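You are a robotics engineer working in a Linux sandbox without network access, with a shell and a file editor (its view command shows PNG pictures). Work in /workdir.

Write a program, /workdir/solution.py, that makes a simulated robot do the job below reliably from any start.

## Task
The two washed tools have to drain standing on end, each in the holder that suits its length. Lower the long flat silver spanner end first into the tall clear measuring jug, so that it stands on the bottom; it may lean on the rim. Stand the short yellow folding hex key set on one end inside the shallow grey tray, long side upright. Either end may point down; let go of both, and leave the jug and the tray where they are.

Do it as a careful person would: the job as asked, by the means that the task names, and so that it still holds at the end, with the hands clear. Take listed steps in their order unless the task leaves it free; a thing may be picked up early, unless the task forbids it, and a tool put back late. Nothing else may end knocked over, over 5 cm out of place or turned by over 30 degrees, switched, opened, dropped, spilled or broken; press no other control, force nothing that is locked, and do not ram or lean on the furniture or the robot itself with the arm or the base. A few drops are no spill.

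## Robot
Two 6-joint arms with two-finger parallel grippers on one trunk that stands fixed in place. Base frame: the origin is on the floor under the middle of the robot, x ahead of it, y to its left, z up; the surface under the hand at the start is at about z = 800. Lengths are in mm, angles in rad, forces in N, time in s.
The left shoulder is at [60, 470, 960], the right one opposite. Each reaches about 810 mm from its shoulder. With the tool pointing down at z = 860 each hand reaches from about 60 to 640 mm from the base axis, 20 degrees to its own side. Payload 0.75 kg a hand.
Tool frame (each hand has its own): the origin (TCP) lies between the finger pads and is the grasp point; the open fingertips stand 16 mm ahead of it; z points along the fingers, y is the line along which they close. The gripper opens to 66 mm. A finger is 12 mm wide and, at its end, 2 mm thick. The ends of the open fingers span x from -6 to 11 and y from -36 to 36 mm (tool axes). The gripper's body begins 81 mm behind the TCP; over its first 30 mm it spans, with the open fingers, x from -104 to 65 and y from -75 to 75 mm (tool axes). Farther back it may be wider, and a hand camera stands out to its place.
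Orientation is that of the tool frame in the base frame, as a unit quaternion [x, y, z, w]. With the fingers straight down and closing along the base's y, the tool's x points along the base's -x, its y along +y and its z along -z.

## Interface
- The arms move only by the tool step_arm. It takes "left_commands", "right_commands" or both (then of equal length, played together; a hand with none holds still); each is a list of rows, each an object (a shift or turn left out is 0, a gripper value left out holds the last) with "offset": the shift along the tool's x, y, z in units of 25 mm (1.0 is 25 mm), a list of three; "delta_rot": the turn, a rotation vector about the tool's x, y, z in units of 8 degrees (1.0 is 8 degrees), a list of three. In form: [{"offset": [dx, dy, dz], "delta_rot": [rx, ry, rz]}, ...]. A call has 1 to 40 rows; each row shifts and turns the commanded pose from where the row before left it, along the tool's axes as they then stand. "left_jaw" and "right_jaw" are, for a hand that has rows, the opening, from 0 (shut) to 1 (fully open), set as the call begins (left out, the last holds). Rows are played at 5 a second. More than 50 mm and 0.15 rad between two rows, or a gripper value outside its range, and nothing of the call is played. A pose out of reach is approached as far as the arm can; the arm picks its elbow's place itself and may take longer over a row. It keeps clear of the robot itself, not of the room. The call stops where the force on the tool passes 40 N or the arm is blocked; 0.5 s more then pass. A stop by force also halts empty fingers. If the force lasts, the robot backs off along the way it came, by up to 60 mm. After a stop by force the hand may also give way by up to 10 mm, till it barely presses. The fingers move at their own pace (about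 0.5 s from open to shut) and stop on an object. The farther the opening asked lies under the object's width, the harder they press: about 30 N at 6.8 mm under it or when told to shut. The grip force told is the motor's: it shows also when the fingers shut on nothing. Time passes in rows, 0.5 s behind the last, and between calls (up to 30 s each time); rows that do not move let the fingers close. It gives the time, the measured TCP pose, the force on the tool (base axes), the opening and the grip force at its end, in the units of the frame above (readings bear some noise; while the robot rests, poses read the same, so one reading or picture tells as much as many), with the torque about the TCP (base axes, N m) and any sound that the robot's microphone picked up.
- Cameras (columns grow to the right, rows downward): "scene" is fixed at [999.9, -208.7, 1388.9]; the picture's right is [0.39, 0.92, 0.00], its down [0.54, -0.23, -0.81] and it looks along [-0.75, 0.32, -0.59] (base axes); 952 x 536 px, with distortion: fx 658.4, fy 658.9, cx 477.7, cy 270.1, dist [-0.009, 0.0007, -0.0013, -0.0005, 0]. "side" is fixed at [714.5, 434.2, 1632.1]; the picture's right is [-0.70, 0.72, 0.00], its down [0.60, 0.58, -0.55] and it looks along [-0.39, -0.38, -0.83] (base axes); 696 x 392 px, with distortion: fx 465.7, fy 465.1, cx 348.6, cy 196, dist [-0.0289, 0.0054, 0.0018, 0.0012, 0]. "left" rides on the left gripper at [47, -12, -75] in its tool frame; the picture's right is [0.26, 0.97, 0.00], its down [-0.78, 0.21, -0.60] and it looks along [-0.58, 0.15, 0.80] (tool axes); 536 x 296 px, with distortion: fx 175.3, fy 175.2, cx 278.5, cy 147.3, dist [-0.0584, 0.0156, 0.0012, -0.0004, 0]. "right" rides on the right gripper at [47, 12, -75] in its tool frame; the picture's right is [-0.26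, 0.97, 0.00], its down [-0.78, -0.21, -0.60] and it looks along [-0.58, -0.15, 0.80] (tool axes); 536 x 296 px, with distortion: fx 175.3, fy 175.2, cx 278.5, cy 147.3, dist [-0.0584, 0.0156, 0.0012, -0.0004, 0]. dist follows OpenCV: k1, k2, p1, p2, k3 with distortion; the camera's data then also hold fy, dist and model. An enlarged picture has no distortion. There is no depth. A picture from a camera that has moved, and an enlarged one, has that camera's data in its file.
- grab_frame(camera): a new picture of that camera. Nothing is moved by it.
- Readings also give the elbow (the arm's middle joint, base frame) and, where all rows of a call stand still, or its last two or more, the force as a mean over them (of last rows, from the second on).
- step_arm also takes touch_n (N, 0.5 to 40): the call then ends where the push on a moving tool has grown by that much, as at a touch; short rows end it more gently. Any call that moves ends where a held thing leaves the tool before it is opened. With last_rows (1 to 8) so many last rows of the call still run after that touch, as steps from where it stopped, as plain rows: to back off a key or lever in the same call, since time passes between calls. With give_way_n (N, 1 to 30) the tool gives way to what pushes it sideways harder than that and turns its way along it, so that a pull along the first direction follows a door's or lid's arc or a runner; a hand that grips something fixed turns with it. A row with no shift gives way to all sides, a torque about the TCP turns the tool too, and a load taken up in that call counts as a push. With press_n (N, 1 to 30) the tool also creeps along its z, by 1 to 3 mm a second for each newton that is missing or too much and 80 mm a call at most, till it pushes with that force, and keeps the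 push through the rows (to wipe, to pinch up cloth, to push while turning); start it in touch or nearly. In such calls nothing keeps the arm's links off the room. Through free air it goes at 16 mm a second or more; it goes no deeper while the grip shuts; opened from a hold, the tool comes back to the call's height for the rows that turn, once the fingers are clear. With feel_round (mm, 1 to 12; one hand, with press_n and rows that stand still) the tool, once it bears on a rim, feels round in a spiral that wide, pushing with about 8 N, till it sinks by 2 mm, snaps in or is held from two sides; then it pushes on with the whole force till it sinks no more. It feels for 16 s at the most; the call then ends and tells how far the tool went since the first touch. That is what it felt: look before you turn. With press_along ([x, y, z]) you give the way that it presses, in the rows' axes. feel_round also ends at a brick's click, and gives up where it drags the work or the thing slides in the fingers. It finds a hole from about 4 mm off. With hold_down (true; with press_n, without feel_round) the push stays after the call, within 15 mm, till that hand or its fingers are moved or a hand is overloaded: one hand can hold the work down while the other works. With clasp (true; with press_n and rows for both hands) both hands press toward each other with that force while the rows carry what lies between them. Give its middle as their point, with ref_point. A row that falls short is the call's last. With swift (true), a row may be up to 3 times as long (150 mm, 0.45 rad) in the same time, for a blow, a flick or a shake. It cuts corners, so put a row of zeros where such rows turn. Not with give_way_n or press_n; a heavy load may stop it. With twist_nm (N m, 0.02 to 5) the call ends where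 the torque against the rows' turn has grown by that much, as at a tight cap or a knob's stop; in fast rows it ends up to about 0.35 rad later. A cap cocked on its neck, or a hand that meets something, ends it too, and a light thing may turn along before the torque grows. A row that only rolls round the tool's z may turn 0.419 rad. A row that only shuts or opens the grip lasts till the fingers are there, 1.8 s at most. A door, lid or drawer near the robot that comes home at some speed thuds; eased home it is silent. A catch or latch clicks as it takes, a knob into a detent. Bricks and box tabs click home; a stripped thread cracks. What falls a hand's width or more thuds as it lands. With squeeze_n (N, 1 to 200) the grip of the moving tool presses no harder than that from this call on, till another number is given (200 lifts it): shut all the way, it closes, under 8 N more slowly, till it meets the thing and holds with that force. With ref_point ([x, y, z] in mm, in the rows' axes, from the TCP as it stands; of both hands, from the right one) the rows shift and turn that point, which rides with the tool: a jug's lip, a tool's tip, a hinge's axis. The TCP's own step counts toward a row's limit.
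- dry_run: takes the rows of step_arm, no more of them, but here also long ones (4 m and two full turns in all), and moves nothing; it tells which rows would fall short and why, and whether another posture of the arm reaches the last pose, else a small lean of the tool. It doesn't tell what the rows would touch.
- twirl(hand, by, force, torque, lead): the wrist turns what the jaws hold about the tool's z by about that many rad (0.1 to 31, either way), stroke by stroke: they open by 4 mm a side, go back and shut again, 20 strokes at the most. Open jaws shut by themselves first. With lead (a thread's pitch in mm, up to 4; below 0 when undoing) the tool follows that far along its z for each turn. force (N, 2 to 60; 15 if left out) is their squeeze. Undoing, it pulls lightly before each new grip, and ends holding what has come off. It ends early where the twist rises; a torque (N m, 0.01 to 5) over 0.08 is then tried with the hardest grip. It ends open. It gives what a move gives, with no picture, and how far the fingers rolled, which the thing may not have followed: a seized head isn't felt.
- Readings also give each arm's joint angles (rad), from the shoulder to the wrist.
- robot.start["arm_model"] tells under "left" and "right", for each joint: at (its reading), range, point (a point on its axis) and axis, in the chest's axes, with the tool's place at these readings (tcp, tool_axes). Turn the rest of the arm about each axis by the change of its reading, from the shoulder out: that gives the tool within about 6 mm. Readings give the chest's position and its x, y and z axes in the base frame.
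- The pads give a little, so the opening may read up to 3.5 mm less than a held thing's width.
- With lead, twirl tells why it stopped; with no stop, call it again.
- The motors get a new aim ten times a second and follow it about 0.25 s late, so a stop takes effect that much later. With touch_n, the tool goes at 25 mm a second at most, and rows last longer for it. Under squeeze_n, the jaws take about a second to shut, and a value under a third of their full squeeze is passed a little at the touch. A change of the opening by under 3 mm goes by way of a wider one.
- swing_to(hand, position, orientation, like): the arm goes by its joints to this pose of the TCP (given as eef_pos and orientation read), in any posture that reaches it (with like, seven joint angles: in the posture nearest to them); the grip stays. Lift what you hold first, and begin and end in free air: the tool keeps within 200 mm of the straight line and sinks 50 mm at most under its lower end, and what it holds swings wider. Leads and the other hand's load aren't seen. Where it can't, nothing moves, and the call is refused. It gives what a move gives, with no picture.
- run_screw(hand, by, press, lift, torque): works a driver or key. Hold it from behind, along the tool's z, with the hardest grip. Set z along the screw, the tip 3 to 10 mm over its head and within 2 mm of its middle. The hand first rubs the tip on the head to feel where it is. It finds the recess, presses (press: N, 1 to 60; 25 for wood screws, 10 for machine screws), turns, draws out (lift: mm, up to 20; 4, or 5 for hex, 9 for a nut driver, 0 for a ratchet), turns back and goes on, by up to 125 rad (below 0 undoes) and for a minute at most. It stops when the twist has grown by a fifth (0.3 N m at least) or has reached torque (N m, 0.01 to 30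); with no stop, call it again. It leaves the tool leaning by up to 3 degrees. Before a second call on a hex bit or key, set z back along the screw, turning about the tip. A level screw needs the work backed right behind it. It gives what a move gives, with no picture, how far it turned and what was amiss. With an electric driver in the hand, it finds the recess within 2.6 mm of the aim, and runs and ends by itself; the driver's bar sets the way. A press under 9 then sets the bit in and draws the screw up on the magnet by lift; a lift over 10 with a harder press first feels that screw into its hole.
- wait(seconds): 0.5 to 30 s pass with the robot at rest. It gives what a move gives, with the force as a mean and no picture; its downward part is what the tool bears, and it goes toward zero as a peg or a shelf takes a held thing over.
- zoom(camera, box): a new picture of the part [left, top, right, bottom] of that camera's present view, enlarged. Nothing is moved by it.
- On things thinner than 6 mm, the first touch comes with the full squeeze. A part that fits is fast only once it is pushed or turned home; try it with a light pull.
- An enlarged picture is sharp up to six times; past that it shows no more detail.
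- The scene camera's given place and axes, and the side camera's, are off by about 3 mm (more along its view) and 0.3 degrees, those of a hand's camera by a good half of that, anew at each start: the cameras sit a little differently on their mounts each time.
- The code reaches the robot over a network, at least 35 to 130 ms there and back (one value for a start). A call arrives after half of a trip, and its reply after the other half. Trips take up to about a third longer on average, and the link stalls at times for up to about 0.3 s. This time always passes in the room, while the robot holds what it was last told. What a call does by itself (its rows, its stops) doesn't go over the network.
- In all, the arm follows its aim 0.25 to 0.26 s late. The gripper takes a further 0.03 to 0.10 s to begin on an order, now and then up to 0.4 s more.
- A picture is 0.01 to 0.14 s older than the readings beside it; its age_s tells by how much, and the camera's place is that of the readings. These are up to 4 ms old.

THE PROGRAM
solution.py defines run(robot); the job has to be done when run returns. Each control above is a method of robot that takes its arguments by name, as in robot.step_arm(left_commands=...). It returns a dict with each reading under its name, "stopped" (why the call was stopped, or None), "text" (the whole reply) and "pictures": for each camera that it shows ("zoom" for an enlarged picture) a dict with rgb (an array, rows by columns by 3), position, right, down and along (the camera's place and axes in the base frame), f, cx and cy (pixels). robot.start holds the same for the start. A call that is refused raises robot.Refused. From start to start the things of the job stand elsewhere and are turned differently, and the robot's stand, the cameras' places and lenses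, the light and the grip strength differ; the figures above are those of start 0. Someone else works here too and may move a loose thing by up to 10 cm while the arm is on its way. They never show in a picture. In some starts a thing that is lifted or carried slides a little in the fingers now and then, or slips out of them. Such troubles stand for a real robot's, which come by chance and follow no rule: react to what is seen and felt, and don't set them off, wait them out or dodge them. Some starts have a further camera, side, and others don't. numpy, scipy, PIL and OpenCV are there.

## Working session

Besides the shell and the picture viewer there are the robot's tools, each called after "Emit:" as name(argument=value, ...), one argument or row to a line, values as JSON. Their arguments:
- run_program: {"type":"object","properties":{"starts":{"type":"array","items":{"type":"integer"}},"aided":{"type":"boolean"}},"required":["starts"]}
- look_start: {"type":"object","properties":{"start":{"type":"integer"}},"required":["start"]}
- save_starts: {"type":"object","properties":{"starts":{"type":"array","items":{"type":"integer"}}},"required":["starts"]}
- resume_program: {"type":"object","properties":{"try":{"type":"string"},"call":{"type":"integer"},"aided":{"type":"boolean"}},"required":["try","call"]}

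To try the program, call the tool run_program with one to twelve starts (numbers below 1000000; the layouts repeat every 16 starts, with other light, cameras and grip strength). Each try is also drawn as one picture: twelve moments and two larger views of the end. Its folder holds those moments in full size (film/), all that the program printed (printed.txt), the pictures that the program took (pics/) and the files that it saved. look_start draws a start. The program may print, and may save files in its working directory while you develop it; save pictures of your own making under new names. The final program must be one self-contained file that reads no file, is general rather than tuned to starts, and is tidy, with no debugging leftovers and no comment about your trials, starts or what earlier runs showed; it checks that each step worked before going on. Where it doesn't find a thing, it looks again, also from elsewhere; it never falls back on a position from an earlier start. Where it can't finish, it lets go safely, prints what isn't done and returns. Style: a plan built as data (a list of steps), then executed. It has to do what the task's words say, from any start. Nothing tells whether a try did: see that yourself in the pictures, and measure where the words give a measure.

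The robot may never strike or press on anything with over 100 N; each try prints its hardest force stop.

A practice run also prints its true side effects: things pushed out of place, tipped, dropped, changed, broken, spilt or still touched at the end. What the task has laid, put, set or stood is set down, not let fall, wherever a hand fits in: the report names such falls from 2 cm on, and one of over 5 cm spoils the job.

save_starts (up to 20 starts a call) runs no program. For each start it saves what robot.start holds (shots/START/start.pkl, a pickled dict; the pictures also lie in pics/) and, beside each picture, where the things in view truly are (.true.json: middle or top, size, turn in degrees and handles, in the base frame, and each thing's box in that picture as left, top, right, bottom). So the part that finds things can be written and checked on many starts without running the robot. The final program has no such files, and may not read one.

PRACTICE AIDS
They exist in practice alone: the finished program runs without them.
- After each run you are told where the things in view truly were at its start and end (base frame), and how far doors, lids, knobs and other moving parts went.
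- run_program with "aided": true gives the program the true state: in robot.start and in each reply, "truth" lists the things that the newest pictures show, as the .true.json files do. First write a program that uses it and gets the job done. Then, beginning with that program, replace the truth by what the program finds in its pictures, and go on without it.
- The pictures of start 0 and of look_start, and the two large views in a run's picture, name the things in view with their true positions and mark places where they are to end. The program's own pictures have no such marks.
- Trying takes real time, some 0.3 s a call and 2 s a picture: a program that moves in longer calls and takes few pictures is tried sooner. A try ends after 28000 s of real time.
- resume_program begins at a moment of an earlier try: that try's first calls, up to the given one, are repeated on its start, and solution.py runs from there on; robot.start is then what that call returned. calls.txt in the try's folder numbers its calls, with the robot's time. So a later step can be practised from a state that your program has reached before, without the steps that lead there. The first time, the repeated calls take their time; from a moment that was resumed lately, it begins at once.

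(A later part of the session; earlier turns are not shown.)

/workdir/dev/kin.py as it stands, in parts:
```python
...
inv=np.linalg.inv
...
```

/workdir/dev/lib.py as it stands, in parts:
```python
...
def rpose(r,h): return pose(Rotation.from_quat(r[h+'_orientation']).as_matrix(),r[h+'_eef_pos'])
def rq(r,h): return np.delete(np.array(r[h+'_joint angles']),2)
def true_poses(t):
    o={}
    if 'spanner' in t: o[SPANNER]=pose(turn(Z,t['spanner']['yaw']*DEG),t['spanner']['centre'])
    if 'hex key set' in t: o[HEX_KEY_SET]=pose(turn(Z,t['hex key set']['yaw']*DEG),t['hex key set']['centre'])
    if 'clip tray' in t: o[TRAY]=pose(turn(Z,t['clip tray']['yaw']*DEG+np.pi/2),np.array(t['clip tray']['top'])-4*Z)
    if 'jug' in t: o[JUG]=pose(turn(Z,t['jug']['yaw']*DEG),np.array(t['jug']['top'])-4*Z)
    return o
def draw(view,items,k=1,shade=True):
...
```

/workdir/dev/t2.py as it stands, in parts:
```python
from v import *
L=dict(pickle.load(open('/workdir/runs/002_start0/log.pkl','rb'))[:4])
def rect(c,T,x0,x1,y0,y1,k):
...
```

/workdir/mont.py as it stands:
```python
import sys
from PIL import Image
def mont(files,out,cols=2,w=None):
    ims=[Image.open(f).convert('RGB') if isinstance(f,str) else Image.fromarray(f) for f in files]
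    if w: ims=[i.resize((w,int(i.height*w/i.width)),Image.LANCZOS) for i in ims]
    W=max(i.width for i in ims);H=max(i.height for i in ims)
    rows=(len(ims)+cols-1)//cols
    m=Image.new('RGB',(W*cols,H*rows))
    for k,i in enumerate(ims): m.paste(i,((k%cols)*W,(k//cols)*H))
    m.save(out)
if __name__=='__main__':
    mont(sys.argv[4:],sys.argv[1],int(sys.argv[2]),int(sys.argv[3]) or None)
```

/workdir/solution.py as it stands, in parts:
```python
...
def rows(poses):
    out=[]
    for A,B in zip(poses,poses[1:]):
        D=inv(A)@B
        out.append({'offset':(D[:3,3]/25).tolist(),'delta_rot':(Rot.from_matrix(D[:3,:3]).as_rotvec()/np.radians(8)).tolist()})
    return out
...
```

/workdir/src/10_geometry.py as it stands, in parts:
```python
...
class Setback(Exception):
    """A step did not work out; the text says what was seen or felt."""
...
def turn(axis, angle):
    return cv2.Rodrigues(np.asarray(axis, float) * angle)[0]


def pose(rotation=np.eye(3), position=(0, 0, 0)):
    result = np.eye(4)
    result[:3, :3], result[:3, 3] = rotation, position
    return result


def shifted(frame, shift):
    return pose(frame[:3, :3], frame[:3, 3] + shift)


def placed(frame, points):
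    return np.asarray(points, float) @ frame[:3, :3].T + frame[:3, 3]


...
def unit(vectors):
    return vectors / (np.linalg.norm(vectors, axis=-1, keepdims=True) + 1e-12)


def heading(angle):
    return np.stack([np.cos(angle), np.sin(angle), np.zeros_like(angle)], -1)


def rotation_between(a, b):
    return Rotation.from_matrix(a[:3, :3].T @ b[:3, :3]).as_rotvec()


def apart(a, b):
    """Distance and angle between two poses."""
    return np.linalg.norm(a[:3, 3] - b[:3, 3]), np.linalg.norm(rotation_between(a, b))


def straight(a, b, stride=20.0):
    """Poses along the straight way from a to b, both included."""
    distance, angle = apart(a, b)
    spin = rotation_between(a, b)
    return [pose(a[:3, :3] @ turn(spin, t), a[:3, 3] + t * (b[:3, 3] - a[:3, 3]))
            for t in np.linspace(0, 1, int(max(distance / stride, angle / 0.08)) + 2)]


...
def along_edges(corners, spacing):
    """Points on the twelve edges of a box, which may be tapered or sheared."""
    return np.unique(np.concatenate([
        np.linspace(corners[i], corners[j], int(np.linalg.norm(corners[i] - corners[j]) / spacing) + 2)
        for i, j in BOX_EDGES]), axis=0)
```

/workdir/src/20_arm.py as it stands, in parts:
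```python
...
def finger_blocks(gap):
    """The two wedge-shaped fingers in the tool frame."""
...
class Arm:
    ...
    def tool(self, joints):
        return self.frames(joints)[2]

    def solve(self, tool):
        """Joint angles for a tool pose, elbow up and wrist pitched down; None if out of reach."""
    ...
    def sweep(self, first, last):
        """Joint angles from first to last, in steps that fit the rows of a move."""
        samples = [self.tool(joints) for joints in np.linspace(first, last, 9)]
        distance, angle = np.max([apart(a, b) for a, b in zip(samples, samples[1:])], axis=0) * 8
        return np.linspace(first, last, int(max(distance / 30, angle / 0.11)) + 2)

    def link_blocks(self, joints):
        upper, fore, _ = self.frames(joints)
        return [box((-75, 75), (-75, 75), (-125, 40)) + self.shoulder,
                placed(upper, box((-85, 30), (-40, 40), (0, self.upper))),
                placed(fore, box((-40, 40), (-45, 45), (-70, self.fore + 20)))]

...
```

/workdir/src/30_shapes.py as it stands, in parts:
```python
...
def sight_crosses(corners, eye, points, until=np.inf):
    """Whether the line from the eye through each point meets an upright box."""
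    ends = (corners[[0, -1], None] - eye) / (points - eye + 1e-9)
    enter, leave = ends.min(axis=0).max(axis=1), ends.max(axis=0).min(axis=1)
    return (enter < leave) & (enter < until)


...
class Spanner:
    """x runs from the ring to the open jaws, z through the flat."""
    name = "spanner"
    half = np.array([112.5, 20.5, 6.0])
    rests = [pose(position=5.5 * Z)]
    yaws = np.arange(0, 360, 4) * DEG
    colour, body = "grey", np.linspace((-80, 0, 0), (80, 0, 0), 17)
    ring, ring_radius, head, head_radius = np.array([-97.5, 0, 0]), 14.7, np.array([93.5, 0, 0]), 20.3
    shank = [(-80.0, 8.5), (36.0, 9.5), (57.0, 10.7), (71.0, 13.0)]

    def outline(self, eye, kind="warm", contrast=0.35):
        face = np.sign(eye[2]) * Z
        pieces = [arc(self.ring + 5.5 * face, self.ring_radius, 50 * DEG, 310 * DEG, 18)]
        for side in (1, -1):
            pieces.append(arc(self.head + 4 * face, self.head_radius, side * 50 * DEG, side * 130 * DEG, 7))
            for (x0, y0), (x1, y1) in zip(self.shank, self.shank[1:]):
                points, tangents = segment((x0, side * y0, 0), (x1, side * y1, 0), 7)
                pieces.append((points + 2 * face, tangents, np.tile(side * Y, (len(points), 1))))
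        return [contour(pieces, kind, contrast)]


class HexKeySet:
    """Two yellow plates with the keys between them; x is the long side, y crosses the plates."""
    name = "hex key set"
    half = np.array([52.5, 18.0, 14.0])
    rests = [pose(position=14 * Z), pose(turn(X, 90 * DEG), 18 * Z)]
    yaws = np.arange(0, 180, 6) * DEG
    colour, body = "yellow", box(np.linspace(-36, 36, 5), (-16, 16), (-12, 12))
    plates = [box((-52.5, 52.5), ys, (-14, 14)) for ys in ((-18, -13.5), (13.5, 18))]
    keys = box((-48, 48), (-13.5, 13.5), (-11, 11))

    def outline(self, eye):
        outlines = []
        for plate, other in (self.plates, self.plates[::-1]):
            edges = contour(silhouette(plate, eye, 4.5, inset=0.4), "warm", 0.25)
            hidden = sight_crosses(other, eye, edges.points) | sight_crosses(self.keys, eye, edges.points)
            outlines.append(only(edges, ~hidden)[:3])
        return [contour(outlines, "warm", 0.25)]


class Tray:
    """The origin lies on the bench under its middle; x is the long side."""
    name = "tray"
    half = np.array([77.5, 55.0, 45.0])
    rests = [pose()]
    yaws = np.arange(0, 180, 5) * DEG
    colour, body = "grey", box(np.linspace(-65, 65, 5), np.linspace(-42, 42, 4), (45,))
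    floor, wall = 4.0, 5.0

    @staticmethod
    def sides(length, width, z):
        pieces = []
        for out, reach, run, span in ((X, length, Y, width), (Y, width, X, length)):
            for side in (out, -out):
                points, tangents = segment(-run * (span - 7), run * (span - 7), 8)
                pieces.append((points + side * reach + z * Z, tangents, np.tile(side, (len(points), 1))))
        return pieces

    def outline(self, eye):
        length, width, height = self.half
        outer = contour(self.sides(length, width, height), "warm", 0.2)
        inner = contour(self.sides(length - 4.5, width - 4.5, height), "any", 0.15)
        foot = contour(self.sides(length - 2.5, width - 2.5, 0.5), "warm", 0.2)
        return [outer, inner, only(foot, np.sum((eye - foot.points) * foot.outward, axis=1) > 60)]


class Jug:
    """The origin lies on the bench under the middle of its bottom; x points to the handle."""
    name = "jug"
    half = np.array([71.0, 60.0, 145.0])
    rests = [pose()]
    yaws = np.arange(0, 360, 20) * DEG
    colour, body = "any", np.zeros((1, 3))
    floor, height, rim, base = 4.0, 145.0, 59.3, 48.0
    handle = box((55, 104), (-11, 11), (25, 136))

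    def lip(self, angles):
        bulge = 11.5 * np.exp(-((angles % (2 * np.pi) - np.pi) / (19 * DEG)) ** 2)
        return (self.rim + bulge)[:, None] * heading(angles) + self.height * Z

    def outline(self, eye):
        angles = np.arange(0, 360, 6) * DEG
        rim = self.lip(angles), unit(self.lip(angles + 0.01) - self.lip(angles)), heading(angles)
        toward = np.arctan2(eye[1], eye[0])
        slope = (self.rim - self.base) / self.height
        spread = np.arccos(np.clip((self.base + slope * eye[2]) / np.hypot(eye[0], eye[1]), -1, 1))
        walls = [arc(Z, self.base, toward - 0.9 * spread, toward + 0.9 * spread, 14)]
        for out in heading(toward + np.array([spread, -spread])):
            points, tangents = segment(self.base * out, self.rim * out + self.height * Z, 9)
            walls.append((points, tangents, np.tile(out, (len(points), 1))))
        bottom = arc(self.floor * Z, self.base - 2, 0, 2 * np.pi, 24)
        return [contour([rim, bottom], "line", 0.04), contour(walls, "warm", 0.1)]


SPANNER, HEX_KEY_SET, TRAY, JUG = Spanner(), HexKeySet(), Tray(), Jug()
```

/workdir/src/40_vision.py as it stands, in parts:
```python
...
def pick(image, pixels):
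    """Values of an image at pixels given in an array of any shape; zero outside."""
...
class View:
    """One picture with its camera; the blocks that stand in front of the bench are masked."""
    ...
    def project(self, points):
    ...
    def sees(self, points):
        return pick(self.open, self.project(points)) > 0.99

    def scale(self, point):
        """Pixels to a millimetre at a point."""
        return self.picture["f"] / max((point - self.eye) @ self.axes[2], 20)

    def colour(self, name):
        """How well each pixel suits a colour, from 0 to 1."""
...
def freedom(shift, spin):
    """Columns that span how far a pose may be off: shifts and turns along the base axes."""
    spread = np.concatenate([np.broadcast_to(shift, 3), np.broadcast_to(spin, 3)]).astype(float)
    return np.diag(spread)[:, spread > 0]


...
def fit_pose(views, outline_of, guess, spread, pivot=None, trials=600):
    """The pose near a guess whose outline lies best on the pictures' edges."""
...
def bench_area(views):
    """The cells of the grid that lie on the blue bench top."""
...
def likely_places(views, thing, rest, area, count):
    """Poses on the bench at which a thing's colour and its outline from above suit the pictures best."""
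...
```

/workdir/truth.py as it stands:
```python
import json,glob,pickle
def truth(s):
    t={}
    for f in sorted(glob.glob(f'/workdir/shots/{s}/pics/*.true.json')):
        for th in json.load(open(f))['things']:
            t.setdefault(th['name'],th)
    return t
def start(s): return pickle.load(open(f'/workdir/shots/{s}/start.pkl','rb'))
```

```bash
cd /workdir/src; cat > 50_planning.py <<'E'
# ------------------------------------------------------------------------------------ planning

CLUTTER_HEIGHT = 100.0
ROBOT_PLATE = box((-300, 190), (-605, 605), (780, 840))


def hull_of(thing, frame):
    """Boxes that cover a thing, in the base frame."""
    return [placed(frame, block) for block in thing.blocks]


def clutter_heights(views, area, things):
    """How high whatever is neither bench nor a known thing may stand on each cell of the grid."""
    levels = GRID + np.arange(4, CLUTTER_HEIGHT, 8)[:, None, None, None] * Z
    free = np.zeros(levels.shape[:-1], bool)
    seen = free.copy()
    for view in views:
        known = View(view.picture, [block for thing, frame in things.items() for block in hull_of(thing, frame)])
        shown = view.open * cv2.erode(known.open, np.ones((7, 7)))
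        beyond = np.ones_like(shown)
        cv2.fillConvexPoly(beyond, cv2.convexHull(view.project(GRID[area]).astype(np.int32)), 0)
        strange = cv2.morphologyEx((view.colour("bench") < 0.5) * shown, cv2.MORPH_OPEN, np.ones((3, 3)))
        pixels = view.project(levels)
        visible = pick(shown * (1 - cv2.dilate(beyond, np.ones((5, 5)))), pixels) > 0.99
        free |= visible & (pick(cv2.dilate(strange, np.ones((5, 5))), pixels) < 0.5)
        seen |= visible
    filled = seen & ~free
    footing = cv2.dilate(filled[0].astype(np.uint8), cv2.getStructuringElement(cv2.MORPH_ELLIPSE, (11, 11))) > 0
    return np.where(filled & footing & area, levels[..., 2] + 4, 0).max(axis=0)


def raise_heights(heights, blocks):
    """A height map that also covers some boxes."""
    heights = heights.copy()
    for block in blocks:
        cells = ((block[:, :2] - GRID[0, 0, :2]) / CELL).round().astype(np.int32)[:, ::-1]
        under = cv2.fillConvexPoly(np.zeros(heights.shape, np.uint8), cv2.convexHull(np.ascontiguousarray(cells)), 1)
        heights = np.maximum(heights, under * block[:, 2].max())
    return heights


class Terrain:
    """A height map of obstacles that tells how far points are from them."""
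    RADII = np.array([0, 3, 6, 9, 12, 18, 24, 30])

    def __init__(self, heights):
        self.tops = np.array([
            cv2.dilate(heights.astype(np.float32), cv2.getStructuringElement(cv2.MORPH_ELLIPSE, (size, size)))
            for size in (2 * self.RADII / CELL + 1).astype(int)])

    def clearance(self, points):
        cells = np.clip(((points[:, :2] - GRID[0, 0, :2]) / CELL).round(), 0, np.array(GRID.shape[:2]) - 1).astype(int)
        above = points[:, 2] - self.tops[:, cells[:, 0], cells[:, 1]]
        if above[0].min() < 0:
            return above[0].min() / 4
        return min(np.maximum(above, self.RADII[:, None]).min(), self.RADII[-1])


@functools.cache
def hand_points(gap):
    """Points on the fingers and on the rest of the hand, in the tool frame."""
    return [np.concatenate([along_edges(block, 16) for block in blocks]) for blocks in (finger_blocks(gap), HAND_BLOCKS)]


def crowding(clearance, wanted=20.0):
    """The cost of passing an obstacle this closely."""
    return (max(0.0, wanted - clearance) / 8) ** 2


def hidden_share(eye, points, blocks):
    """The share of points that some box hides from the eye."""
    hidden = np.zeros(len(points), bool)
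    for block in blocks:
        to_cube = inv((block[[4, 2, 1]] - block[0]).T).T
        hidden |= sight_crosses(box((0, 1), (0, 1), (0, 1)), (eye - block[0]) @ to_cube, (points - block[0]) @ to_cube, 1)
    return hidden.mean()


# How to take a tool and where to stand it.  grip is the hand's pose in the tool's frame, up the
# tool's axis that ends upright, and target the tool's pose in the holder's frame.
Way = namedtuple("Way", "arm grip up target cost")

SLANTS = np.array([15, 25, 33, 41]) * DEG
LEAN = 14 * DEG
HOVER = 25.0


def grips(tool, frame):
    """Slanted grips on a lying tool, with the hand's camera over the end that is to go up."""
    for end, slant in itertools.product((1, -1), SLANTS):
        along = unit(end * frame[:3, 0] * (1, 1, 0))
        x, z = along * np.cos(slant) - Z * np.sin(slant), -along * np.sin(slant) - Z * np.cos(slant)
        axes = np.column_stack([x, np.cross(z, x), z])
        hand = pose(axes, placed(frame, end * tool.grip_offset * X) - axes @ FINGERTIP)
        hand[2, 3] = frame[2, 3] - tool.grip_depth + 16 * np.cos(slant) + 11 * np.sin(slant)
        yield inv(frame) @ hand, end * X, slant


def targets(tool, holder, grip, up):
    """Poses in the holder's frame at which the tool stands on its end, and what each costs."""
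    back = unit(np.cross(up, np.cross(-grip[:3, 2], up)))
    for toward_hand in heading(np.arange(0, 360, 12) * DEG):
        if holder is JUG:
            stands = [(lean * 12 * toward_hand, lean * LEAN, 0.0) for lean in (1, -1)]
        else:
            stands = [(offset * X, 0.0, abs(offset) / 50) for offset in (-22, 0, 22)]
        for foot, lean, cost in stands:
            axes = (turn(np.cross(Z, toward_hand), lean) @ np.column_stack([Z, toward_hand, np.cross(Z, toward_hand)])
                    @ np.array([up, back, np.cross(up, back)]))
            yield pose(axes, foot + holder.floor * Z + tool.half[0] * axes @ up), cost


def viewpoint(hand):
    """Where the hand waits before a grip, so that its camera takes in the whole tool."""
    return hand @ pose(position=(22, 0, -65))


def hovering(hand, holder):
    return shifted(hand, (holder.half[2] - holder.floor + HOVER) * Z)


def withdrawn(hand):
    return hand @ pose(position=-60 * Z)


class Planner:
    """Chooses grips, stands and routes for one tool among what stands on the bench."""

    def __init__(self, tool, holder, things, clutter, scene):
        self.tool, self.holder, self.things, self.scene = tool, holder, things, scene
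        others = [block for thing, frame in things.items() if thing is not tool for block in hull_of(thing, frame)]
        self.heights = raise_heights(clutter, others + [ROBOT_PLATE])
        self.terrain = Terrain(self.heights)

    def pose_cost(self, arm, hand, gap, joints=None, load=None, terrain=None):
        """The cost of a hand's pose, with the points of its load given in the tool frame."""
        terrain = terrain or self.terrain
        joints = arm.solve(hand) if joints is None else joints
        slack = arm.slack(joints)
        if slack < 0.03:
            return np.inf
        fingers, body = (placed(hand, points) for points in hand_points(gap))
        cost = (crowding(min(terrain.clearance(body), body[:, 2].min() - BENCH_Z))
                + crowding(terrain.clearance(fingers), 12) + (max(0.0, 0.25 - slack) / 0.08) ** 2)
        if load is not None:
            points = placed(hand, load)
            cost += 2 * crowding(min(terrain.clearance(points), points[:, 2].min() - BENCH_Z))
        return cost

    def sight_cost(self, arm, hand, frame):
        """The cost of the scene camera not seeing a held tool well."""
        points = placed(frame, np.linspace(-X, 0.99 * X, 9) * self.tool.half[0])
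        blocks = arm.link_blocks(arm.solve(hand)) + [placed(hand, block) for block in HAND_BLOCKS]
        cost = 8 * hidden_share(self.scene.eye, points, blocks) + 4 * (1 - self.scene.sees(points).mean())
        if self.tool is SPANNER:
            cost += 8 * max(0.0, 0.45 - abs(unit(self.scene.eye - frame[:3, 3]) @ frame[:3, 2]))
        return cost

    def stands(self, arm, grip, up):
        """The ways to stand a tool that is held by this grip, the best first."""
        ways = []
        for target, cost in targets(self.tool, self.holder, grip, up):
            hand = self.things[self.holder] @ target @ grip
            above = hovering(hand, self.holder)
            for frame, gap in ((above, self.tool.width), (hand, FULL_GAP), (withdrawn(hand), FULL_GAP)):
                cost += self.pose_cost(arm, frame, gap) if cost < np.inf else 0
            if cost < np.inf:
                cost += sum(self.sight_cost(arm, frame, frame @ inv(grip)) for frame in (above, hand)) / 2
                ways.append(Way(arm, grip, up, target, cost))
        return sorted(ways, key=lambda way: way.cost)

    def load(self, grip):
        return placed(inv(grip), np.concatenate([along_edges(block, 20) for block in self.tool.blocks]))

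    def route(self, arm, first, last, gap, load=None, terrain=None):
        """The cheapest of some routes up, across and down between two hand poses, and its cost."""
        best = np.inf, None
        for rise, drop in sorted(itertools.product((0, 50, 110, 180, 260), (0, 50, 120, 200)), key=sum):
            cost = (rise + drop) / 150
            ends = shifted(first, rise * Z), shifted(last, drop * Z)
            joints = [arm.solve(end) for end in ends]
            if cost >= best[0] or min(map(arm.slack, joints)) < 0:
                continue
            across = [(arm.tool(angles), angles) for angles in arm.sweep(*joints)]
            cost += 2 * max(self.pose_cost(arm, hand, gap, angles, load, terrain) for hand, angles in across)
            cost += np.abs(joints[1] - joints[0]).sum() / 8
            if cost < best[0]:
                best = cost, straight(first, ends[0])[:-1] + [hand for hand, _ in across] + straight(ends[1], last)[1:]
        return best

    def choose(self, arms):
        """The best way to take the tool from where it lies to its holder."""
        frame = self.things[self.tool]
        ways = []
        for arm, (grip, up, slant) in itertools.product(arms, grips(self.tool, frame)):
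            hand = frame @ grip
            cost = self.pose_cost(arm, hand, self.tool.opening) + self.pose_cost(arm, viewpoint(hand), FULL_GAP)
            cost += abs(slant - 28 * DEG) / (20 * DEG)
            if cost < np.inf:
                ways += [way._replace(cost=way.cost + cost) for way in self.stands(arm, grip, up)[:3]]
        best = None
        for way in sorted(ways, key=lambda way: way.cost)[:12]:
            above = hovering(self.things[self.holder] @ way.target @ way.grip, self.holder)
            cost = way.cost + self.route(way.arm, frame @ way.grip, above, self.tool.width, self.load(way.grip))[0]
            if cost < (best.cost if best else np.inf):
                best = way._replace(cost=cost)
        if best is None:
            raise Setback(f"no arm can take the {self.tool.name} to the {self.holder.name}")
        return best


E
python3 - <<'E'
s=open('30_shapes.py').read()
s=s.replace('''    ring, ring_radius,''','''    blocks = [box((-113, 70), (-15, 15), (-6, 6)), box((70, 113), (-21, 21), (-5, 5))]
    width, opening, grip_offset, grip_depth = 18.0, 46.0, 56.0, 5.5
    ring, ring_radius,''')
s=s.replace('''    plates = [box(''','''    blocks = [box((-53, 53), (-18, 18), (-14, 14))]
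    width, opening, grip_offset, grip_depth = 36.0, 56.0, 22.0, 7.0
    plates = [box(''')
s=s.replace('''    floor, wall = 4.0, 5.0
''','''    blocks = [box(xs, ys, (0, 45)) for xs, ys in (((-78, 78), (-55, -50)), ((-78, 78), (50, 55)),
                                                  ((-78, -72), (-55, 55)), ((72, 78), (-55, 55)))]
    blocks.append(box((-76, 76), (-53, 53), (0, 4)))
    floor = 4.0
''')
s=s.replace('''    handle = box((55, 104), (-11, 11), (25, 136))
''','''    blocks = [placed(pose(turn(Z, angle)), box((-59, 59), (-16, 16), (0, 145))) for angle in np.arange(0, 180, 30) * DEG]
    blocks += [box((-72, 0), (-10, 10), (120, 145)), box((50, 104), (-11, 11), (25, 136))]
''')
open('30_shapes.py','w').write(s)
E
cd ../dev; cat > t6.py <<'E'
from lib import *
cams=sys.argv[1].split(',')
ims=[]
for s in range(16):
    d=start(s);tp=true_poses(truth(s))
    arms=[Arm(h,d) for h in('left','right')]
    blocks=[b for a in arms for b in a.blocks(rq(d,a.side),rpose(d,a.side),66)]
    views=[View(d['pictures'][c],blocks) for c in cams]
    area=bench_area(views)
    for th in tp: tp[th]=fit_pose(views[:1],th.outline,tp[th],freedom((6,6,0),(0,0,1*DEG))).pose
    t0=time.time()
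    cl=clutter_heights(views,area,tp)
    line=f'{s:2d} {time.time()-t0:.1f}'
    im=None
    for tool,holder in((SPANNER,JUG),(HEX_KEY_SET,TRAY)):
        t0=time.time()
        P=Planner(tool,holder,dict(tp),cl,View(d['pictures']['scene']))
        if im is None: im=cv2.applyColorMap(np.clip((P.heights-790)*1.6,0,255).astype(np.uint8),cv2.COLORMAP_TURBO)[...,::-1].copy()
        try: w=P.choose(arms)
        except Setback as e: line+=f' | {e}';continue
        h=tp[tool]@w.grip;g=tp[holder]@w.target@w.grip
        for T,col in((h,(255,255,255)),(g,(255,0,255))):
            for b in HAND_BLOCKS+finger_blocks(50):
                c=((placed(T,b)[:,:2]-GRID[0,0,:2])/CELL).round().astype(np.int32)[:,::-1]
                cv2.polylines(im,[cv2.convexHull(np.ascontiguousarray(c))],True,col,1)
        rc,path=P.route(w.arm,h,hovering(g,holder),tool.width,P.load(w.grip))
        line+=f' | {w.arm.side[0]} up{w.up[0]:+.0f} sl{np.degrees(np.arccos(-h[2,2])):.0f} c{w.cost:5.1f} pk{P.pose_cost(w.arm,h,tool.opening):4.1f} pl{P.pose_cost(w.arm,g,66):4.1f} hv{P.pose_cost(w.arm,hovering(g,holder),66):4.1f} si{P.sight_cost(w.arm,g,g@inv(w.grip)):4.1f} rt{rc:4.1f} n{len(path)} {time.time()-t0:.0f}s'
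        tp[tool]=tp[holder]@w.target
    print(line);ims.append(im)
mont(ims,'/workdir/pics/a.png',4)
E
python3 t6.py scene
```

```text
 0 0.3 | r up+1 sl25 c  2.3 pk 0.0 pl 0.0 hv 0.0 si 0.0 rt 2.1 n46 2s | l up-1 sl25 c  2.2 pk 0.1 pl 0.1 hv 0.0 si 0.0 rt 1.9 n30 2s
 1 0.3 | r up-1 sl25 c  2.3 pk 0.0 pl 0.0 hv 0.0 si 0.0 rt 2.1 n47 3s | l up-1 sl25 c  1.5 pk 0.0 pl 0.1 hv 0.0 si 0.0 rt 1.2 n33 3s
 2 0.3 | r up+1 sl15 c  2.2 pk 0.3 pl 0.0 hv 0.0 si 0.0 rt 1.2 n37 2s | l up+1 sl33 c  1.5 pk 0.0 pl 0.0 hv 0.0 si 0.0 rt 1.2 n35 2s
 3 0.2 | r up-1 sl15 c  4.3 pk 1.3 pl 0.0 hv 0.0 si 0.0 rt 2.4 n40 2s | l up-1 sl33 c  1.5 pk 0.0 pl 0.0 hv 0.0 si 0.0 rt 1.2 n39 1s
 4 0.3 | r up+1 sl25 c  2.4 pk 0.0 pl 0.0 hv 0.0 si 0.0 rt 2.2 n34 2s | l up-1 sl33 c  1.5 pk 0.0 pl 0.0 hv 0.0 si 0.0 rt 1.3 n42 3s
 5 0.2 | r up-1 sl25 c  1.7 pk 0.0 pl 0.0 hv 0.0 si 0.0 rt 1.6 n44 1s | l up-1 sl25 c  1.5 pk 0.0 pl 0.1 hv 0.0 si 0.0 rt 1.3 n39 2s
 6 0.2 | r up-1 sl25 c  2.2 pk 0.0 pl 0.0 hv 0.0 si 0.0 rt 2.1 n46 1s | l up+1 sl25 c  1.3 pk 0.0 pl 0.1 hv 0.0 si 0.0 rt 1.0 n42 2s
 7 0.2 | r up-1 sl15 c  6.9 pk 4.6 pl 0.0 hv 0.0 si 0.0 rt 1.6 n40 1s | l up+1 sl25 c  8.2 pk 6.4 pl 0.1 hv 0.0 si 0.0 rt 1.3 n38 1s
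 8 0.2 | r up+1 sl25 c  1.9 pk 0.0 pl 0.0 hv 0.0 si 0.0 rt 1.8 n49 2s | l up-1 sl25 c  1.7 pk 0.0 pl 0.1 hv 0.0 si 0.0 rt 1.4 n46 2s
 9 0.2 | r up-1 sl15 c  2.0 pk 0.0 pl 0.0 hv 0.0 si 0.0 rt 1.3 n34 2s | l up-1 sl25 c  1.3 pk 0.0 pl 0.1 hv 0.0 si 0.0 rt 1.0 n45 2s
10 0.2 | r up+1 sl15 c  4.2 pk 0.0 pl 0.0 hv 0.0 si 1.0 rt 2.2 n62 2s | l up-1 sl25 c  1.8 pk 0.1 pl 0.1 hv 0.0 si 0.0 rt 1.3 n30 1s
11 0.3 | r up-1 sl15 c  2.0 pk 0.0 pl 0.0 hv 0.0 si 0.0 rt 1.3 n41 1s | l up-1 sl25 c  2.2 pk 0.1 pl 0.1 hv 0.0 si 0.0 rt 1.9 n29 1s
12 0.2 | r up-1 sl25 c  2.3 pk 0.0 pl 0.0 hv 0.0 si 0.0 rt 2.1 n47 2s | l up+1 sl33 c  1.9 pk 0.0 pl 0.0 hv 0.0 si 0.0 rt 1.7 n35 2s
13 0.3 | r up+1 sl25 c  2.7 pk 0.4 pl 0.0 hv 0.0 si 0.2 rt 2.0 n39 2s | l up+1 sl25 c  2.2 pk 0.1 pl 0.1 hv 0.0 si 0.0 rt 1.8 n30 2s
14 0.2 | r up+1 sl15 c  5.9 pk 3.5 pl 0.0 hv 0.0 si 0.0 rt 1.8 n43 1s | l up+1 sl25 c  2.1 pk 0.0 pl 0.1 hv 0.0 si 0.0 rt 1.9 n34 2s
15 0.3 | r up+1 sl25 c  2.2 pk 0.0 pl 0.0 hv 0.0 si 0.1 rt 2.0 n34 1s | l up-1 sl25 c  1.4 pk 0.0 pl 0.1 hv 0.0 si 0.0 rt 1.1 n35 2s
```

View /workdir/pics/a.png

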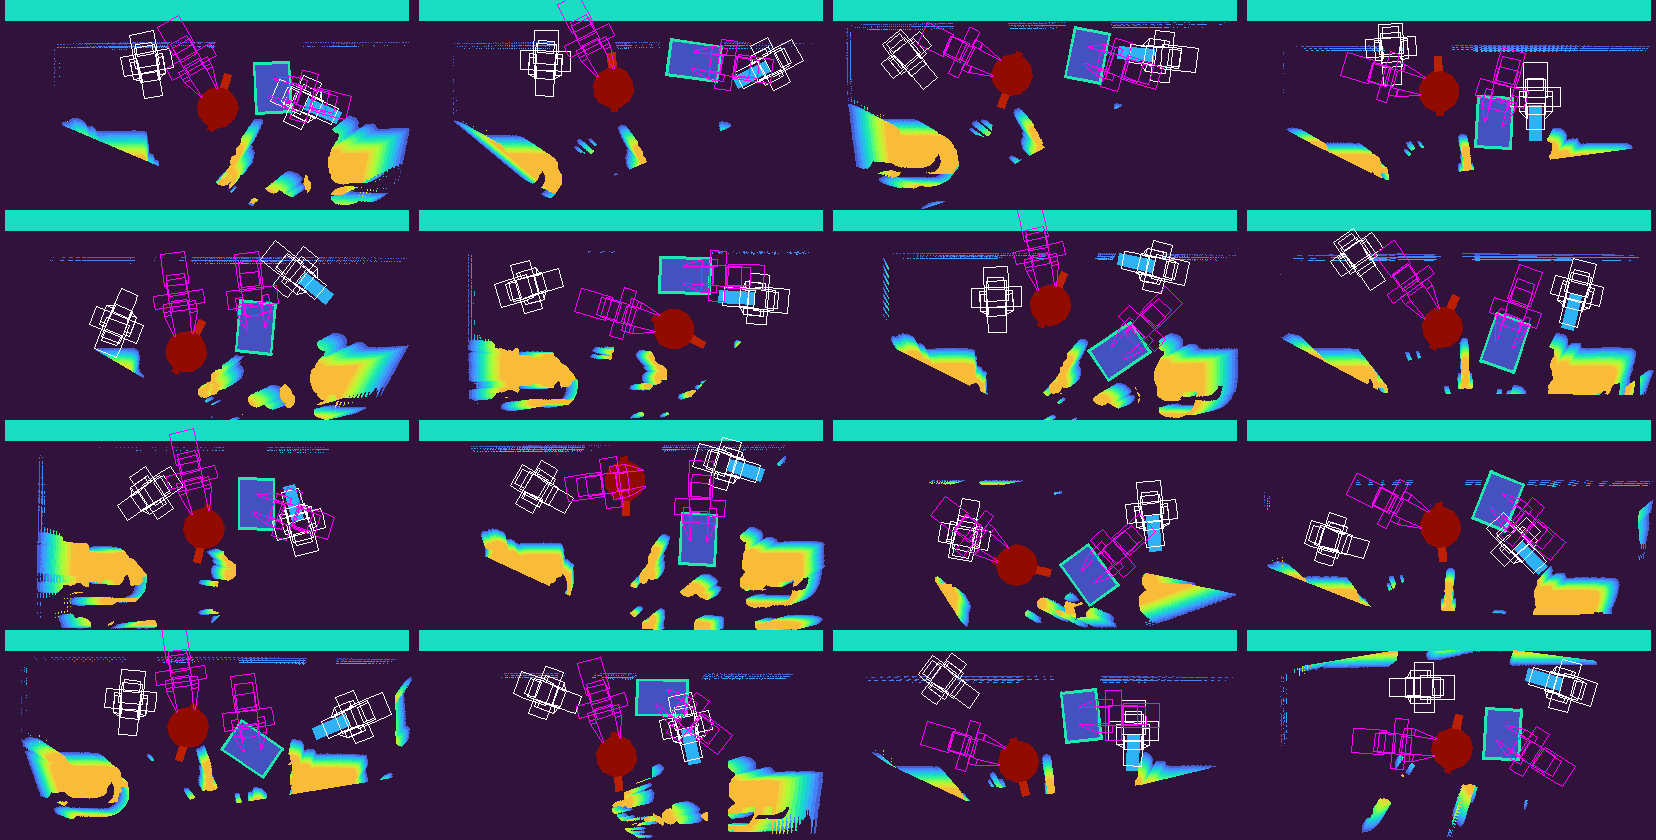

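```bash
cd /workdir/src; python3 - <<'E'
s=open('50_planning.py').read()
a=s.index('def clutter_heights');b=s.index('def raise_heights')
s=s[:a]+'''def disc(radius):
    size = 2 * int(radius) + 1
    return cv2.getStructuringElement(cv2.MORPH_ELLIPSE, (size, size))


def clutter_heights(views, area, things):
    """How high whatever is neither bench nor a known thing may stand on each cell of the grid."""
    levels = GRID + np.arange(4, CLUTTER_HEIGHT, 8)[:, None, None, None] * Z
    free, seen, framed = np.zeros((3,) + levels.shape[:-1], bool)
    for view in views:
        known = View(view.picture, [block for thing, frame in things.items() for block in hull_of(thing, frame)])
        shown = view.open * cv2.erode(known.open, disc(4))
        strange = cv2.morphologyEx((view.colour("bench") < 0.5) * shown, cv2.MORPH_OPEN, disc(1))
        pixels = view.project(levels)
        visible = pick(shown, pixels) > 0.99
        free |= visible & (pick(cv2.dilate(strange, disc(2)), pixels) < 0.5)
        seen |= visible
        framed |= pick(np.ones_like(shown), pixels) > 0.99
    filled = (seen & ~free) | ~framed
    inland = cv2.erode((area | ~framed[0]).astype(np.uint8), disc(7)) > 0
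    footing = cv2.dilate((filled[0] & inland).astype(np.uint8), disc(5)) > 0
    return np.where(filled & footing, levels[..., 2] + 4, 0).max(axis=0)


'''+s[b:]
s=s.replace('''        self.tops = np.array([
            cv2.dilate(heights.astype(np.float32), cv2.getStructuringElement(cv2.MORPH_ELLIPSE, (size, size)))
            for size in (2 * self.RADII / CELL + 1).astype(int)])
''','''        self.tops = np.array([cv2.dilate(heights.astype(np.float32), disc(radius / CELL)) for radius in self.RADII])
''')
open('50_planning.py','w').write(s)
E
cat > 60_rig.py <<'E'
# --------------------------------------------------------------------------------------- robot

def rows_of(poses):
    """The rows of step_arm that lead through some poses."""
    return [{"offset": ((inv(a) @ b)[:3, 3] / 25).tolist(), "delta_rot": (rotation_between(a, b) / (8 * DEG)).tolist()}
            for a, b in zip(poses, poses[1:])]


class Rig:
    """The robot with its latest readings."""

    def __init__(self, robot):
        self.robot = robot
        self.reading = robot.start
        self.arms = [Arm(side, robot.start) for side in ("right", "left")]
        self.fixed = {name: View(robot.start["pictures"][name])
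                      for name in ("scene", "side") if name in robot.start["pictures"]}

    def hand(self, arm):
        return pose(Rotation.from_quat(self.reading[f"{arm.side}_orientation"]).as_matrix(),
                    self.reading[f"{arm.side}_eef_pos"])

    def joints(self, arm):
        return np.delete(self.reading[f"{arm.side}_joint angles"], 2)

    def gap(self, arm):
        return self.reading[f"{arm.side}_finger_gap"]

    def blocks(self):
        return [block for arm in self.arms for block in arm.blocks(self.joints(arm), self.hand(arm), self.gap(arm))]

    def step(self, arm, rows, **options):
        """Play rows; returns why the arm stopped early, or None."""
        for first in range(0, len(rows), 40):
            self.reading = self.robot.step_arm(**{f"{arm.side}_commands": rows[first:first + 40]}, **options)
            if self.reading["stopped"]:
                return self.reading["stopped"]
        return None

    def follow(self, arm, poses):
        stopped = self.step(arm, rows_of(poses))
        if stopped:
            raise Setback(f"the {arm.side} arm stopped: {stopped}")

    def move(self, arm, goal, within=np.inf, stride=20.0):
        """Go straight to a pose, and make up for the soft joints until the reading is near it."""
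        for _ in range(4):
            self.follow(arm, straight(self.hand(arm), goal, stride))
            distance, angle = apart(self.hand(arm), goal)
            if distance < within and angle < within * 0.6 * DEG:
                break

    def set_gap(self, arm, gap, **options):
        self.step(arm, [{}], **{f"{arm.side}_jaw": gap / FULL_GAP}, **options)

    def view(self, camera):
        return View(self.robot.grab_frame(camera=camera)["pictures"][camera], self.blocks())

    def close_up(self, camera, points, margin):
        """An enlarged picture of some points and what lies around them; None if they are out of view."""
        whole = self.fixed[camera]
        size = np.array(whole.open.shape[::-1])
        pixels = whole.project(points)
        pad = margin * whole.scale(points.mean(axis=0))
        low, high = np.maximum(pixels.min(axis=0) - pad, 0), np.minimum(pixels.max(axis=0) + pad, size)
        if not np.all(high - low > 20):
            return None
        reply = self.robot.zoom(camera=camera, box=[int(value) for value in (*low, *high)])
        return View(reply["pictures"]["zoom"], self.blocks())

    def hand_view(self, arm):
        fingers = [placed(self.hand(arm), block) for block in finger_blocks(self.gap(arm))]
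        return View(self.robot.grab_frame(camera=arm.side)["pictures"][arm.side], fingers)


E
cat > 70_steps.py <<'E'
# --------------------------------------------------------------------------------------- steps

def find(rig, views, area, thing):
    fits = [fit_pose(views, thing.outline, place, freedom((4, 4, 0), (0, 0, 4 * DEG)), trials=200)
            for rest in thing.rests for place in likely_places(views, thing, rest, area, 6)]
    best = max(fits, key=merit)
    return refine(rig, thing, best.pose)


def refine(rig, thing, frame):
    view = rig.close_up("scene", np.concatenate(hull_of(thing, frame)), 45 if thing is JUG else 20)
    turns = np.arange(0, 360, 30) * DEG if thing is JUG else [0]
    fits = [fit_pose([view], thing.outline, frame @ pose(turn(Z, yaw)),
                     freedom((3, 3, 0), (0, 0, (12 if thing is JUG else 2) * DEG)), trials=200) for yaw in turns]
    best = max(fits, key=merit)
    print(thing.name, best.pose[:3, 3].round(1), round(np.degrees(np.arctan2(best.pose[1, 0], best.pose[0, 0])), 1), np.round(best[1:], 2))
    return best.pose


def park_joints(rig, arm):
    options = []
    for angle in np.array([90, 60, 30, 0, -30]) * DEG:
        hand = pose(turn(Z, arm.mirror * angle) @ turn(Y, np.pi), arm.shoulder + 250 * heading(arm.mirror * angle) + 130 * Z)
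        joints = arm.solve(hand)
        area = box(np.linspace(230, 620, 10), np.linspace(-400, 450, 20), (BENCH_Z, BENCH_Z + 120))
        options.append((hidden_share(rig.fixed["scene"].eye, area, arm.blocks(joints, hand, FULL_GAP)) - 0.01 * angle, joints))
    return min(options, key=lambda option: option[0])[1]


def park(rig, arm):
    hand = rig.hand(arm)
    high = shifted(hand, max(0, 1090 - hand[2, 3]) * Z)
    rig.follow(arm, straight(hand, high)[:-1] + [arm.tool(joints) for joints in arm.sweep(arm.solve(high), park_joints(rig, arm))])


def show(tag, a, b):
    d = inv(a) @ b
    print("  ", tag, (b[:3, 3] - a[:3, 3]).round(1), "local", d[:3, 3].round(1), np.degrees(rotation_between(a, b)).round(1))


def run(robot):
    rig = Rig(robot)
    for arm in rig.arms:
        park(rig, arm)
    views = [rig.view(name) for name in rig.fixed]
    area = bench_area(views)
    things = {thing: find(rig, views[:1], area, thing) for thing in (SPANNER, JUG, HEX_KEY_SET, TRAY)}
    clutter = clutter_heights(views, area, things)
    for tool, holder in ((SPANNER, JUG), (HEX_KEY_SET, TRAY)):
      try:
        planner = Planner(tool, holder, things, clutter, rig.fixed["scene"])
        way = planner.choose(rig.arms)
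        arm, grip = way.arm, way.grip
        frame = things[tool]
        print(tool.name, arm.side, way.up, "slant", np.degrees(np.arccos(-(frame @ grip)[2, 2])).round(), "cost", round(way.cost, 1))
        rig.follow(arm, planner.route(arm, rig.hand(arm), viewpoint(frame @ grip), FULL_GAP)[1])
        for stage in range(3):
            view = rig.hand_view(arm)
            fit = fit_pose([view], tool.outline, frame, freedom(10, 3.5 * DEG) * (1 if stage == 0 else 0.3), rig.hand(arm)[:3, 3], trials=2000)
            note("hand", view, tool, frame, fit.pose)
            show(f"hand look {np.round(fit[1:], 2)}", frame, fit.pose)
            frame = fit.pose
            if stage == 0:
                rig.move(arm, frame @ grip @ pose(position=(8, 0, -25)), 2.0)
            elif stage == 1:
                rig.set_gap(arm, tool.opening)
                rig.move(arm, shifted(frame @ grip, 6 * Z), 1.5)
        goal = frame @ grip
        for k in range(5 if tool is SPANNER else 3):
            rig.follow(arm, [rig.hand(arm), shifted(rig.hand(arm), -2 * Z)])
            print("   down", (rig.hand(arm) - goal)[:3, 3].round(1), rig.reading[f"{arm.side}_force"])
        rig.set_gap(arm, 0)
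        print("   gap", rig.gap(arm), rig.reading[f"{arm.side}_finger_force"], (rig.hand(arm) - goal)[:3, 3].round(1), rig.reading[f"{arm.side}_force"])
        note("closed", rig.hand_view(arm), tool, frame, frame)
        note("closed", rig.close_up("scene", np.concatenate(hull_of(tool, things[tool])), 30), tool, things[tool], things[tool])
        goal = things[holder] @ way.target
        rig.follow(arm, planner.route(arm, rig.hand(arm), shifted(hovering(goal @ grip, holder), 15 * Z), tool.width, planner.load(grip))[1])
        print("   gap", rig.gap(arm), rig.reading[f"{arm.side}_force"])
        frame = rig.hand(arm) @ inv(grip)
        note("held", rig.hand_view(arm), tool, frame, frame)
        outline = tool.outline if tool is HEX_KEY_SET else functools.partial(tool.outline, kind="any", contrast=0.2)
        for stage, aim in enumerate((hovering(goal, holder), shifted(goal, 20 * Z), shifted(goal, 8 * Z))):
            frame = rig.hand(arm) @ inv(grip)
            view = rig.close_up("scene", np.concatenate(hull_of(tool, frame)), 40)
            fit = fit_pose([view], outline, frame, freedom(10, 4 * DEG) * (1 if stage == 0 else 0.3), rig.hand(arm)[:3, 3], trials=2000)
            note("held", view, tool, frame, fit.pose)
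            show(f"scene look {np.round(fit[1:], 2)}", frame, fit.pose)
            if fit.support > 0.5:
                grip = inv(fit.pose) @ rig.hand(arm)
            rig.move(arm, aim @ grip, 2.0)
        for k in range(9):
            rig.follow(arm, [rig.hand(arm), shifted(rig.hand(arm), -2 * Z)])
            print("   down", (rig.hand(arm) - goal @ grip)[:3, 3].round(1), rig.reading[f"{arm.side}_force"])
        frame = rig.hand(arm) @ inv(grip)
        note("down", rig.close_up("scene", np.concatenate(hull_of(tool, frame)), 40), tool, frame, frame)
        note("down", rig.hand_view(arm), tool, frame, frame)
        rig.follow(arm, [rig.hand(arm), shifted(rig.hand(arm), 4 * Z)])
        rig.set_gap(arm, FULL_GAP)
        rig.move(arm, withdrawn(rig.hand(arm)))
        things[tool] = goal
        park(rig, arm)
        note("end", rig.close_up("scene", np.concatenate(hull_of(tool, goal)), 40), tool, goal, goal)
      except Setback as e:
        print("SETBACK", e)
        return
E
cd ../dev; cat > shim.py <<'E'


# ---- development shim
import pickle as _pickle
_NOTES = []
def note(tag, view, thing, guess, fitted):
    if view is not None:
        _NOTES.append(dict(tag=tag, picture=view.picture, open=view.open > .5, thing=thing.name, guess=guess, fitted=fitted))
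class _Spy:
    def __init__(s, robot):
        s._r = robot; s.start = robot.start; s.Refused = robot.Refused; s.log = []
    def __getattr__(s, name):
        def call(**k):
            r = getattr(s._r, name)(**k); s.log.append((name, k, r)); return r
        return call
_run = run
def run(robot):
    spy = _Spy(robot)
    try: _run(spy)
    finally: _pickle.dump(dict(start=robot.start, log=spy.log, notes=_NOTES), open('log.pkl', 'wb'))
E
cat > /workdir/build.sh <<'E'
#!/bin/bash
cd /workdir; cat src/*.py > solution.py
[ "$1" = final ] || cat dev/shim.py >> solution.py
python3 -m py_compile solution.py && wc -l solution.py
E
chmod +x /workdir/build.sh; /workdir/build.sh
cat > notes.py <<'E'
from lib import *
import os
TH={t.name:t for t in (SPANNER,HEX_KEY_SET,TRAY,JUG)}
def load(run):
    d=glob.glob(f'/workdir/runs/{int(run):03d}_*')[0]
    return pickle.load(open(d+'/log.pkl','rb'))
def nview(n):
    v=View(n['picture']);v.open=n['open'].astype(np.float32);return v
def nimg(n,W=536):
    v=nview(n);th=TH[n['thing']];k=W/v.open.shape[1]
    im=draw(v,[(th.outline,n['guess'],(255,255,0)),(th.outline,n['fitted'],(255,0,255))],k,shade=n['picture']['f']>400)
    cv2.putText(im,n['tag'],(4,14),0,.5,(255,255,255),1);return im
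if __name__=='__main__':
    L=load(sys.argv[1]);N=L['notes']
    if len(sys.argv)>2 and sys.argv[2]!='all': N=[N[int(i)] for i in sys.argv[2].split(',')]
    W=int(sys.argv[3]) if len(sys.argv)>3 else 480
    mont([nimg(n,W) for n in N],'/workdir/pics/a.png',max(1,1920//W))
E
```

```text
986 solution.py
```

Emit:
run_program(
  starts=[0],
)

```text
start 0: the program crashed; ended at 0 s after 0 calls; force stops 0; side effects: none; picture: runs/004_start0/film.png
truly, at the start (base frame, mm): spanner middle [419.0, -162.0, 805.0], turned -169.0 degrees; jug top [458.0, 32.0, 804.0], turned 162.0 degrees; hex key set middle [470.0, 345.0, 814.0], turned 66.0 degrees; clip tray top [400.0, 196.0, 804.0], turned -87.0 degrees; measuring jug middle [444.0, 36.0, 872.0], turned 162.0 degrees; hose clips tray middle [400.0, 196.0, 822.0], turned -87.0 degrees; test front clamp lever middle [595.0, 100.0, 851.0], turned to 42.0 degrees (shut 0.0, open 42.0); test front clamp arm middle [637.0, 100.0, 845.0], turned to 80.0 degrees (shut 0.0, open 80.0); loose bypass pump outlet elbow middle [553.0, 371.0, 851.0], turned to 0.0 degrees (shut 0.0, open -90.0); pressure switch pump middle [614.0, -291.0, 847.0], turned -90.0 degrees; loose switch pump outlet elbow middle [553.0, -364.0, 851.0], turned to 0.0 degrees (shut 0.0, open -90.0); black pump lead middle [692.0, -197.0, 806.0]; red pump lead middle [689.0, -203.0, 806.0]; long brass hose barb middle [546.0, -393.0, 851.0], turned 90.0 degrees
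truly, at the end (base frame, mm): spanner middle [419.0, -162.0, 805.0], turned -169.0 degrees; jug top [458.0, 32.0, 804.0], turned 162.0 degrees; hex key set middle [470.0, 345.0, 814.0], turned 66.0 degrees; clip tray top [400.0, 196.0, 804.0], turned -87.0 degrees; measuring jug middle [444.0, 36.0, 872.0], turned 162.0 degrees; hose clips tray middle [400.0, 196.0, 822.0], turned -87.0 degrees; test front clamp lever middle [595.0, 100.0, 851.0], turned to 42.0 degrees (shut 0.0, open 42.0); test front clamp arm middle [637.0, 100.0, 845.0], turned to 80.0 degrees (shut 0.0, open 80.0); loose bypass pump outlet elbow middle [553.0, 371.0, 851.0], turned to 0.0 degrees (shut 0.0, open -90.0); pressure switch pump middle [614.0, -291.0, 847.0], turned -90.0 degrees; loose switch pump outlet elbow middle [553.0, -364.0, 851.0], turned to 0.0 degrees (shut 0.0, open -90.0); black pump lead middle [692.0, -197.0, 806.0]; red pump lead middle [689.0, -203.0, 806.0]; long brass hose barb middle [546.0, -393.0, 851.0], turned 90.0 degrees
truly, parts that move: test front clamp lever turns from 0 (shut) to 42 (open) degrees: 42 at the start, 42 to 42 on the way, 42 at the end; test front clamp arm turns from 0 (shut) to 80 (open) degrees: 80 at the start, 80 to 80 on the way, 80 at the end; loose bypass pump outlet elbow turns from 0 (shut) to -90 (open) degrees: 0 at the start, 0 to 0 on the way, 0 at the end; loose switch pump outlet elbow turns from 0 (shut) to -90 (open) degrees: 0 at the start, 0 to 0 on the way, 0 at the end
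Traceback (most recent call last):
  File "solution.py", line 985, in run
    try: _run(spy)
         ~~~~^^^^^
  File "solution.py", line 905, in run
    park(rig, arm)
    ~~~~^^^^^^^^^^
  File "solution.py", line 894, in park
    rig.follow(arm, straight(hand, high)[:-1] + [arm.tool(joints) for joints in arm.sweep(arm.solve(high), park_joints(rig, arm))])
                                                                                ~~~~~~~~~^^^^^^^^^^^^^^^^^^^^^^^^^^^^^^^^^^^^^^^^
  File "solution.py", line 171, in sweep
    samples = [self.tool(joints) for joints in np.linspace(first, last, 9)]
                                               ~~~~~~~~~~~^^^^^^^^^^^^^^^^
TypeError: unsupported operand type(s) for -: 'float' and 'NoneType'
```

```bash
cd /workdir; python3 - <<'E'
s=open('src/70_steps.py').read()
s=s.replace('''    high = shifted(hand, max(0, 1090 - hand[2, 3]) * Z)
''','''    lifts = [shifted(hand, rise * Z) for rise in np.arange(0, 1090 - hand[2, 3], 10)]
    high = ([hand] + list(itertools.takewhile(lambda lifted: arm.slack(arm.solve(lifted)) > 0, lifts)))[-1]
''')
open('src/70_steps.py','w').write(s)
E
./build.sh
```

```text
987 solution.py
```

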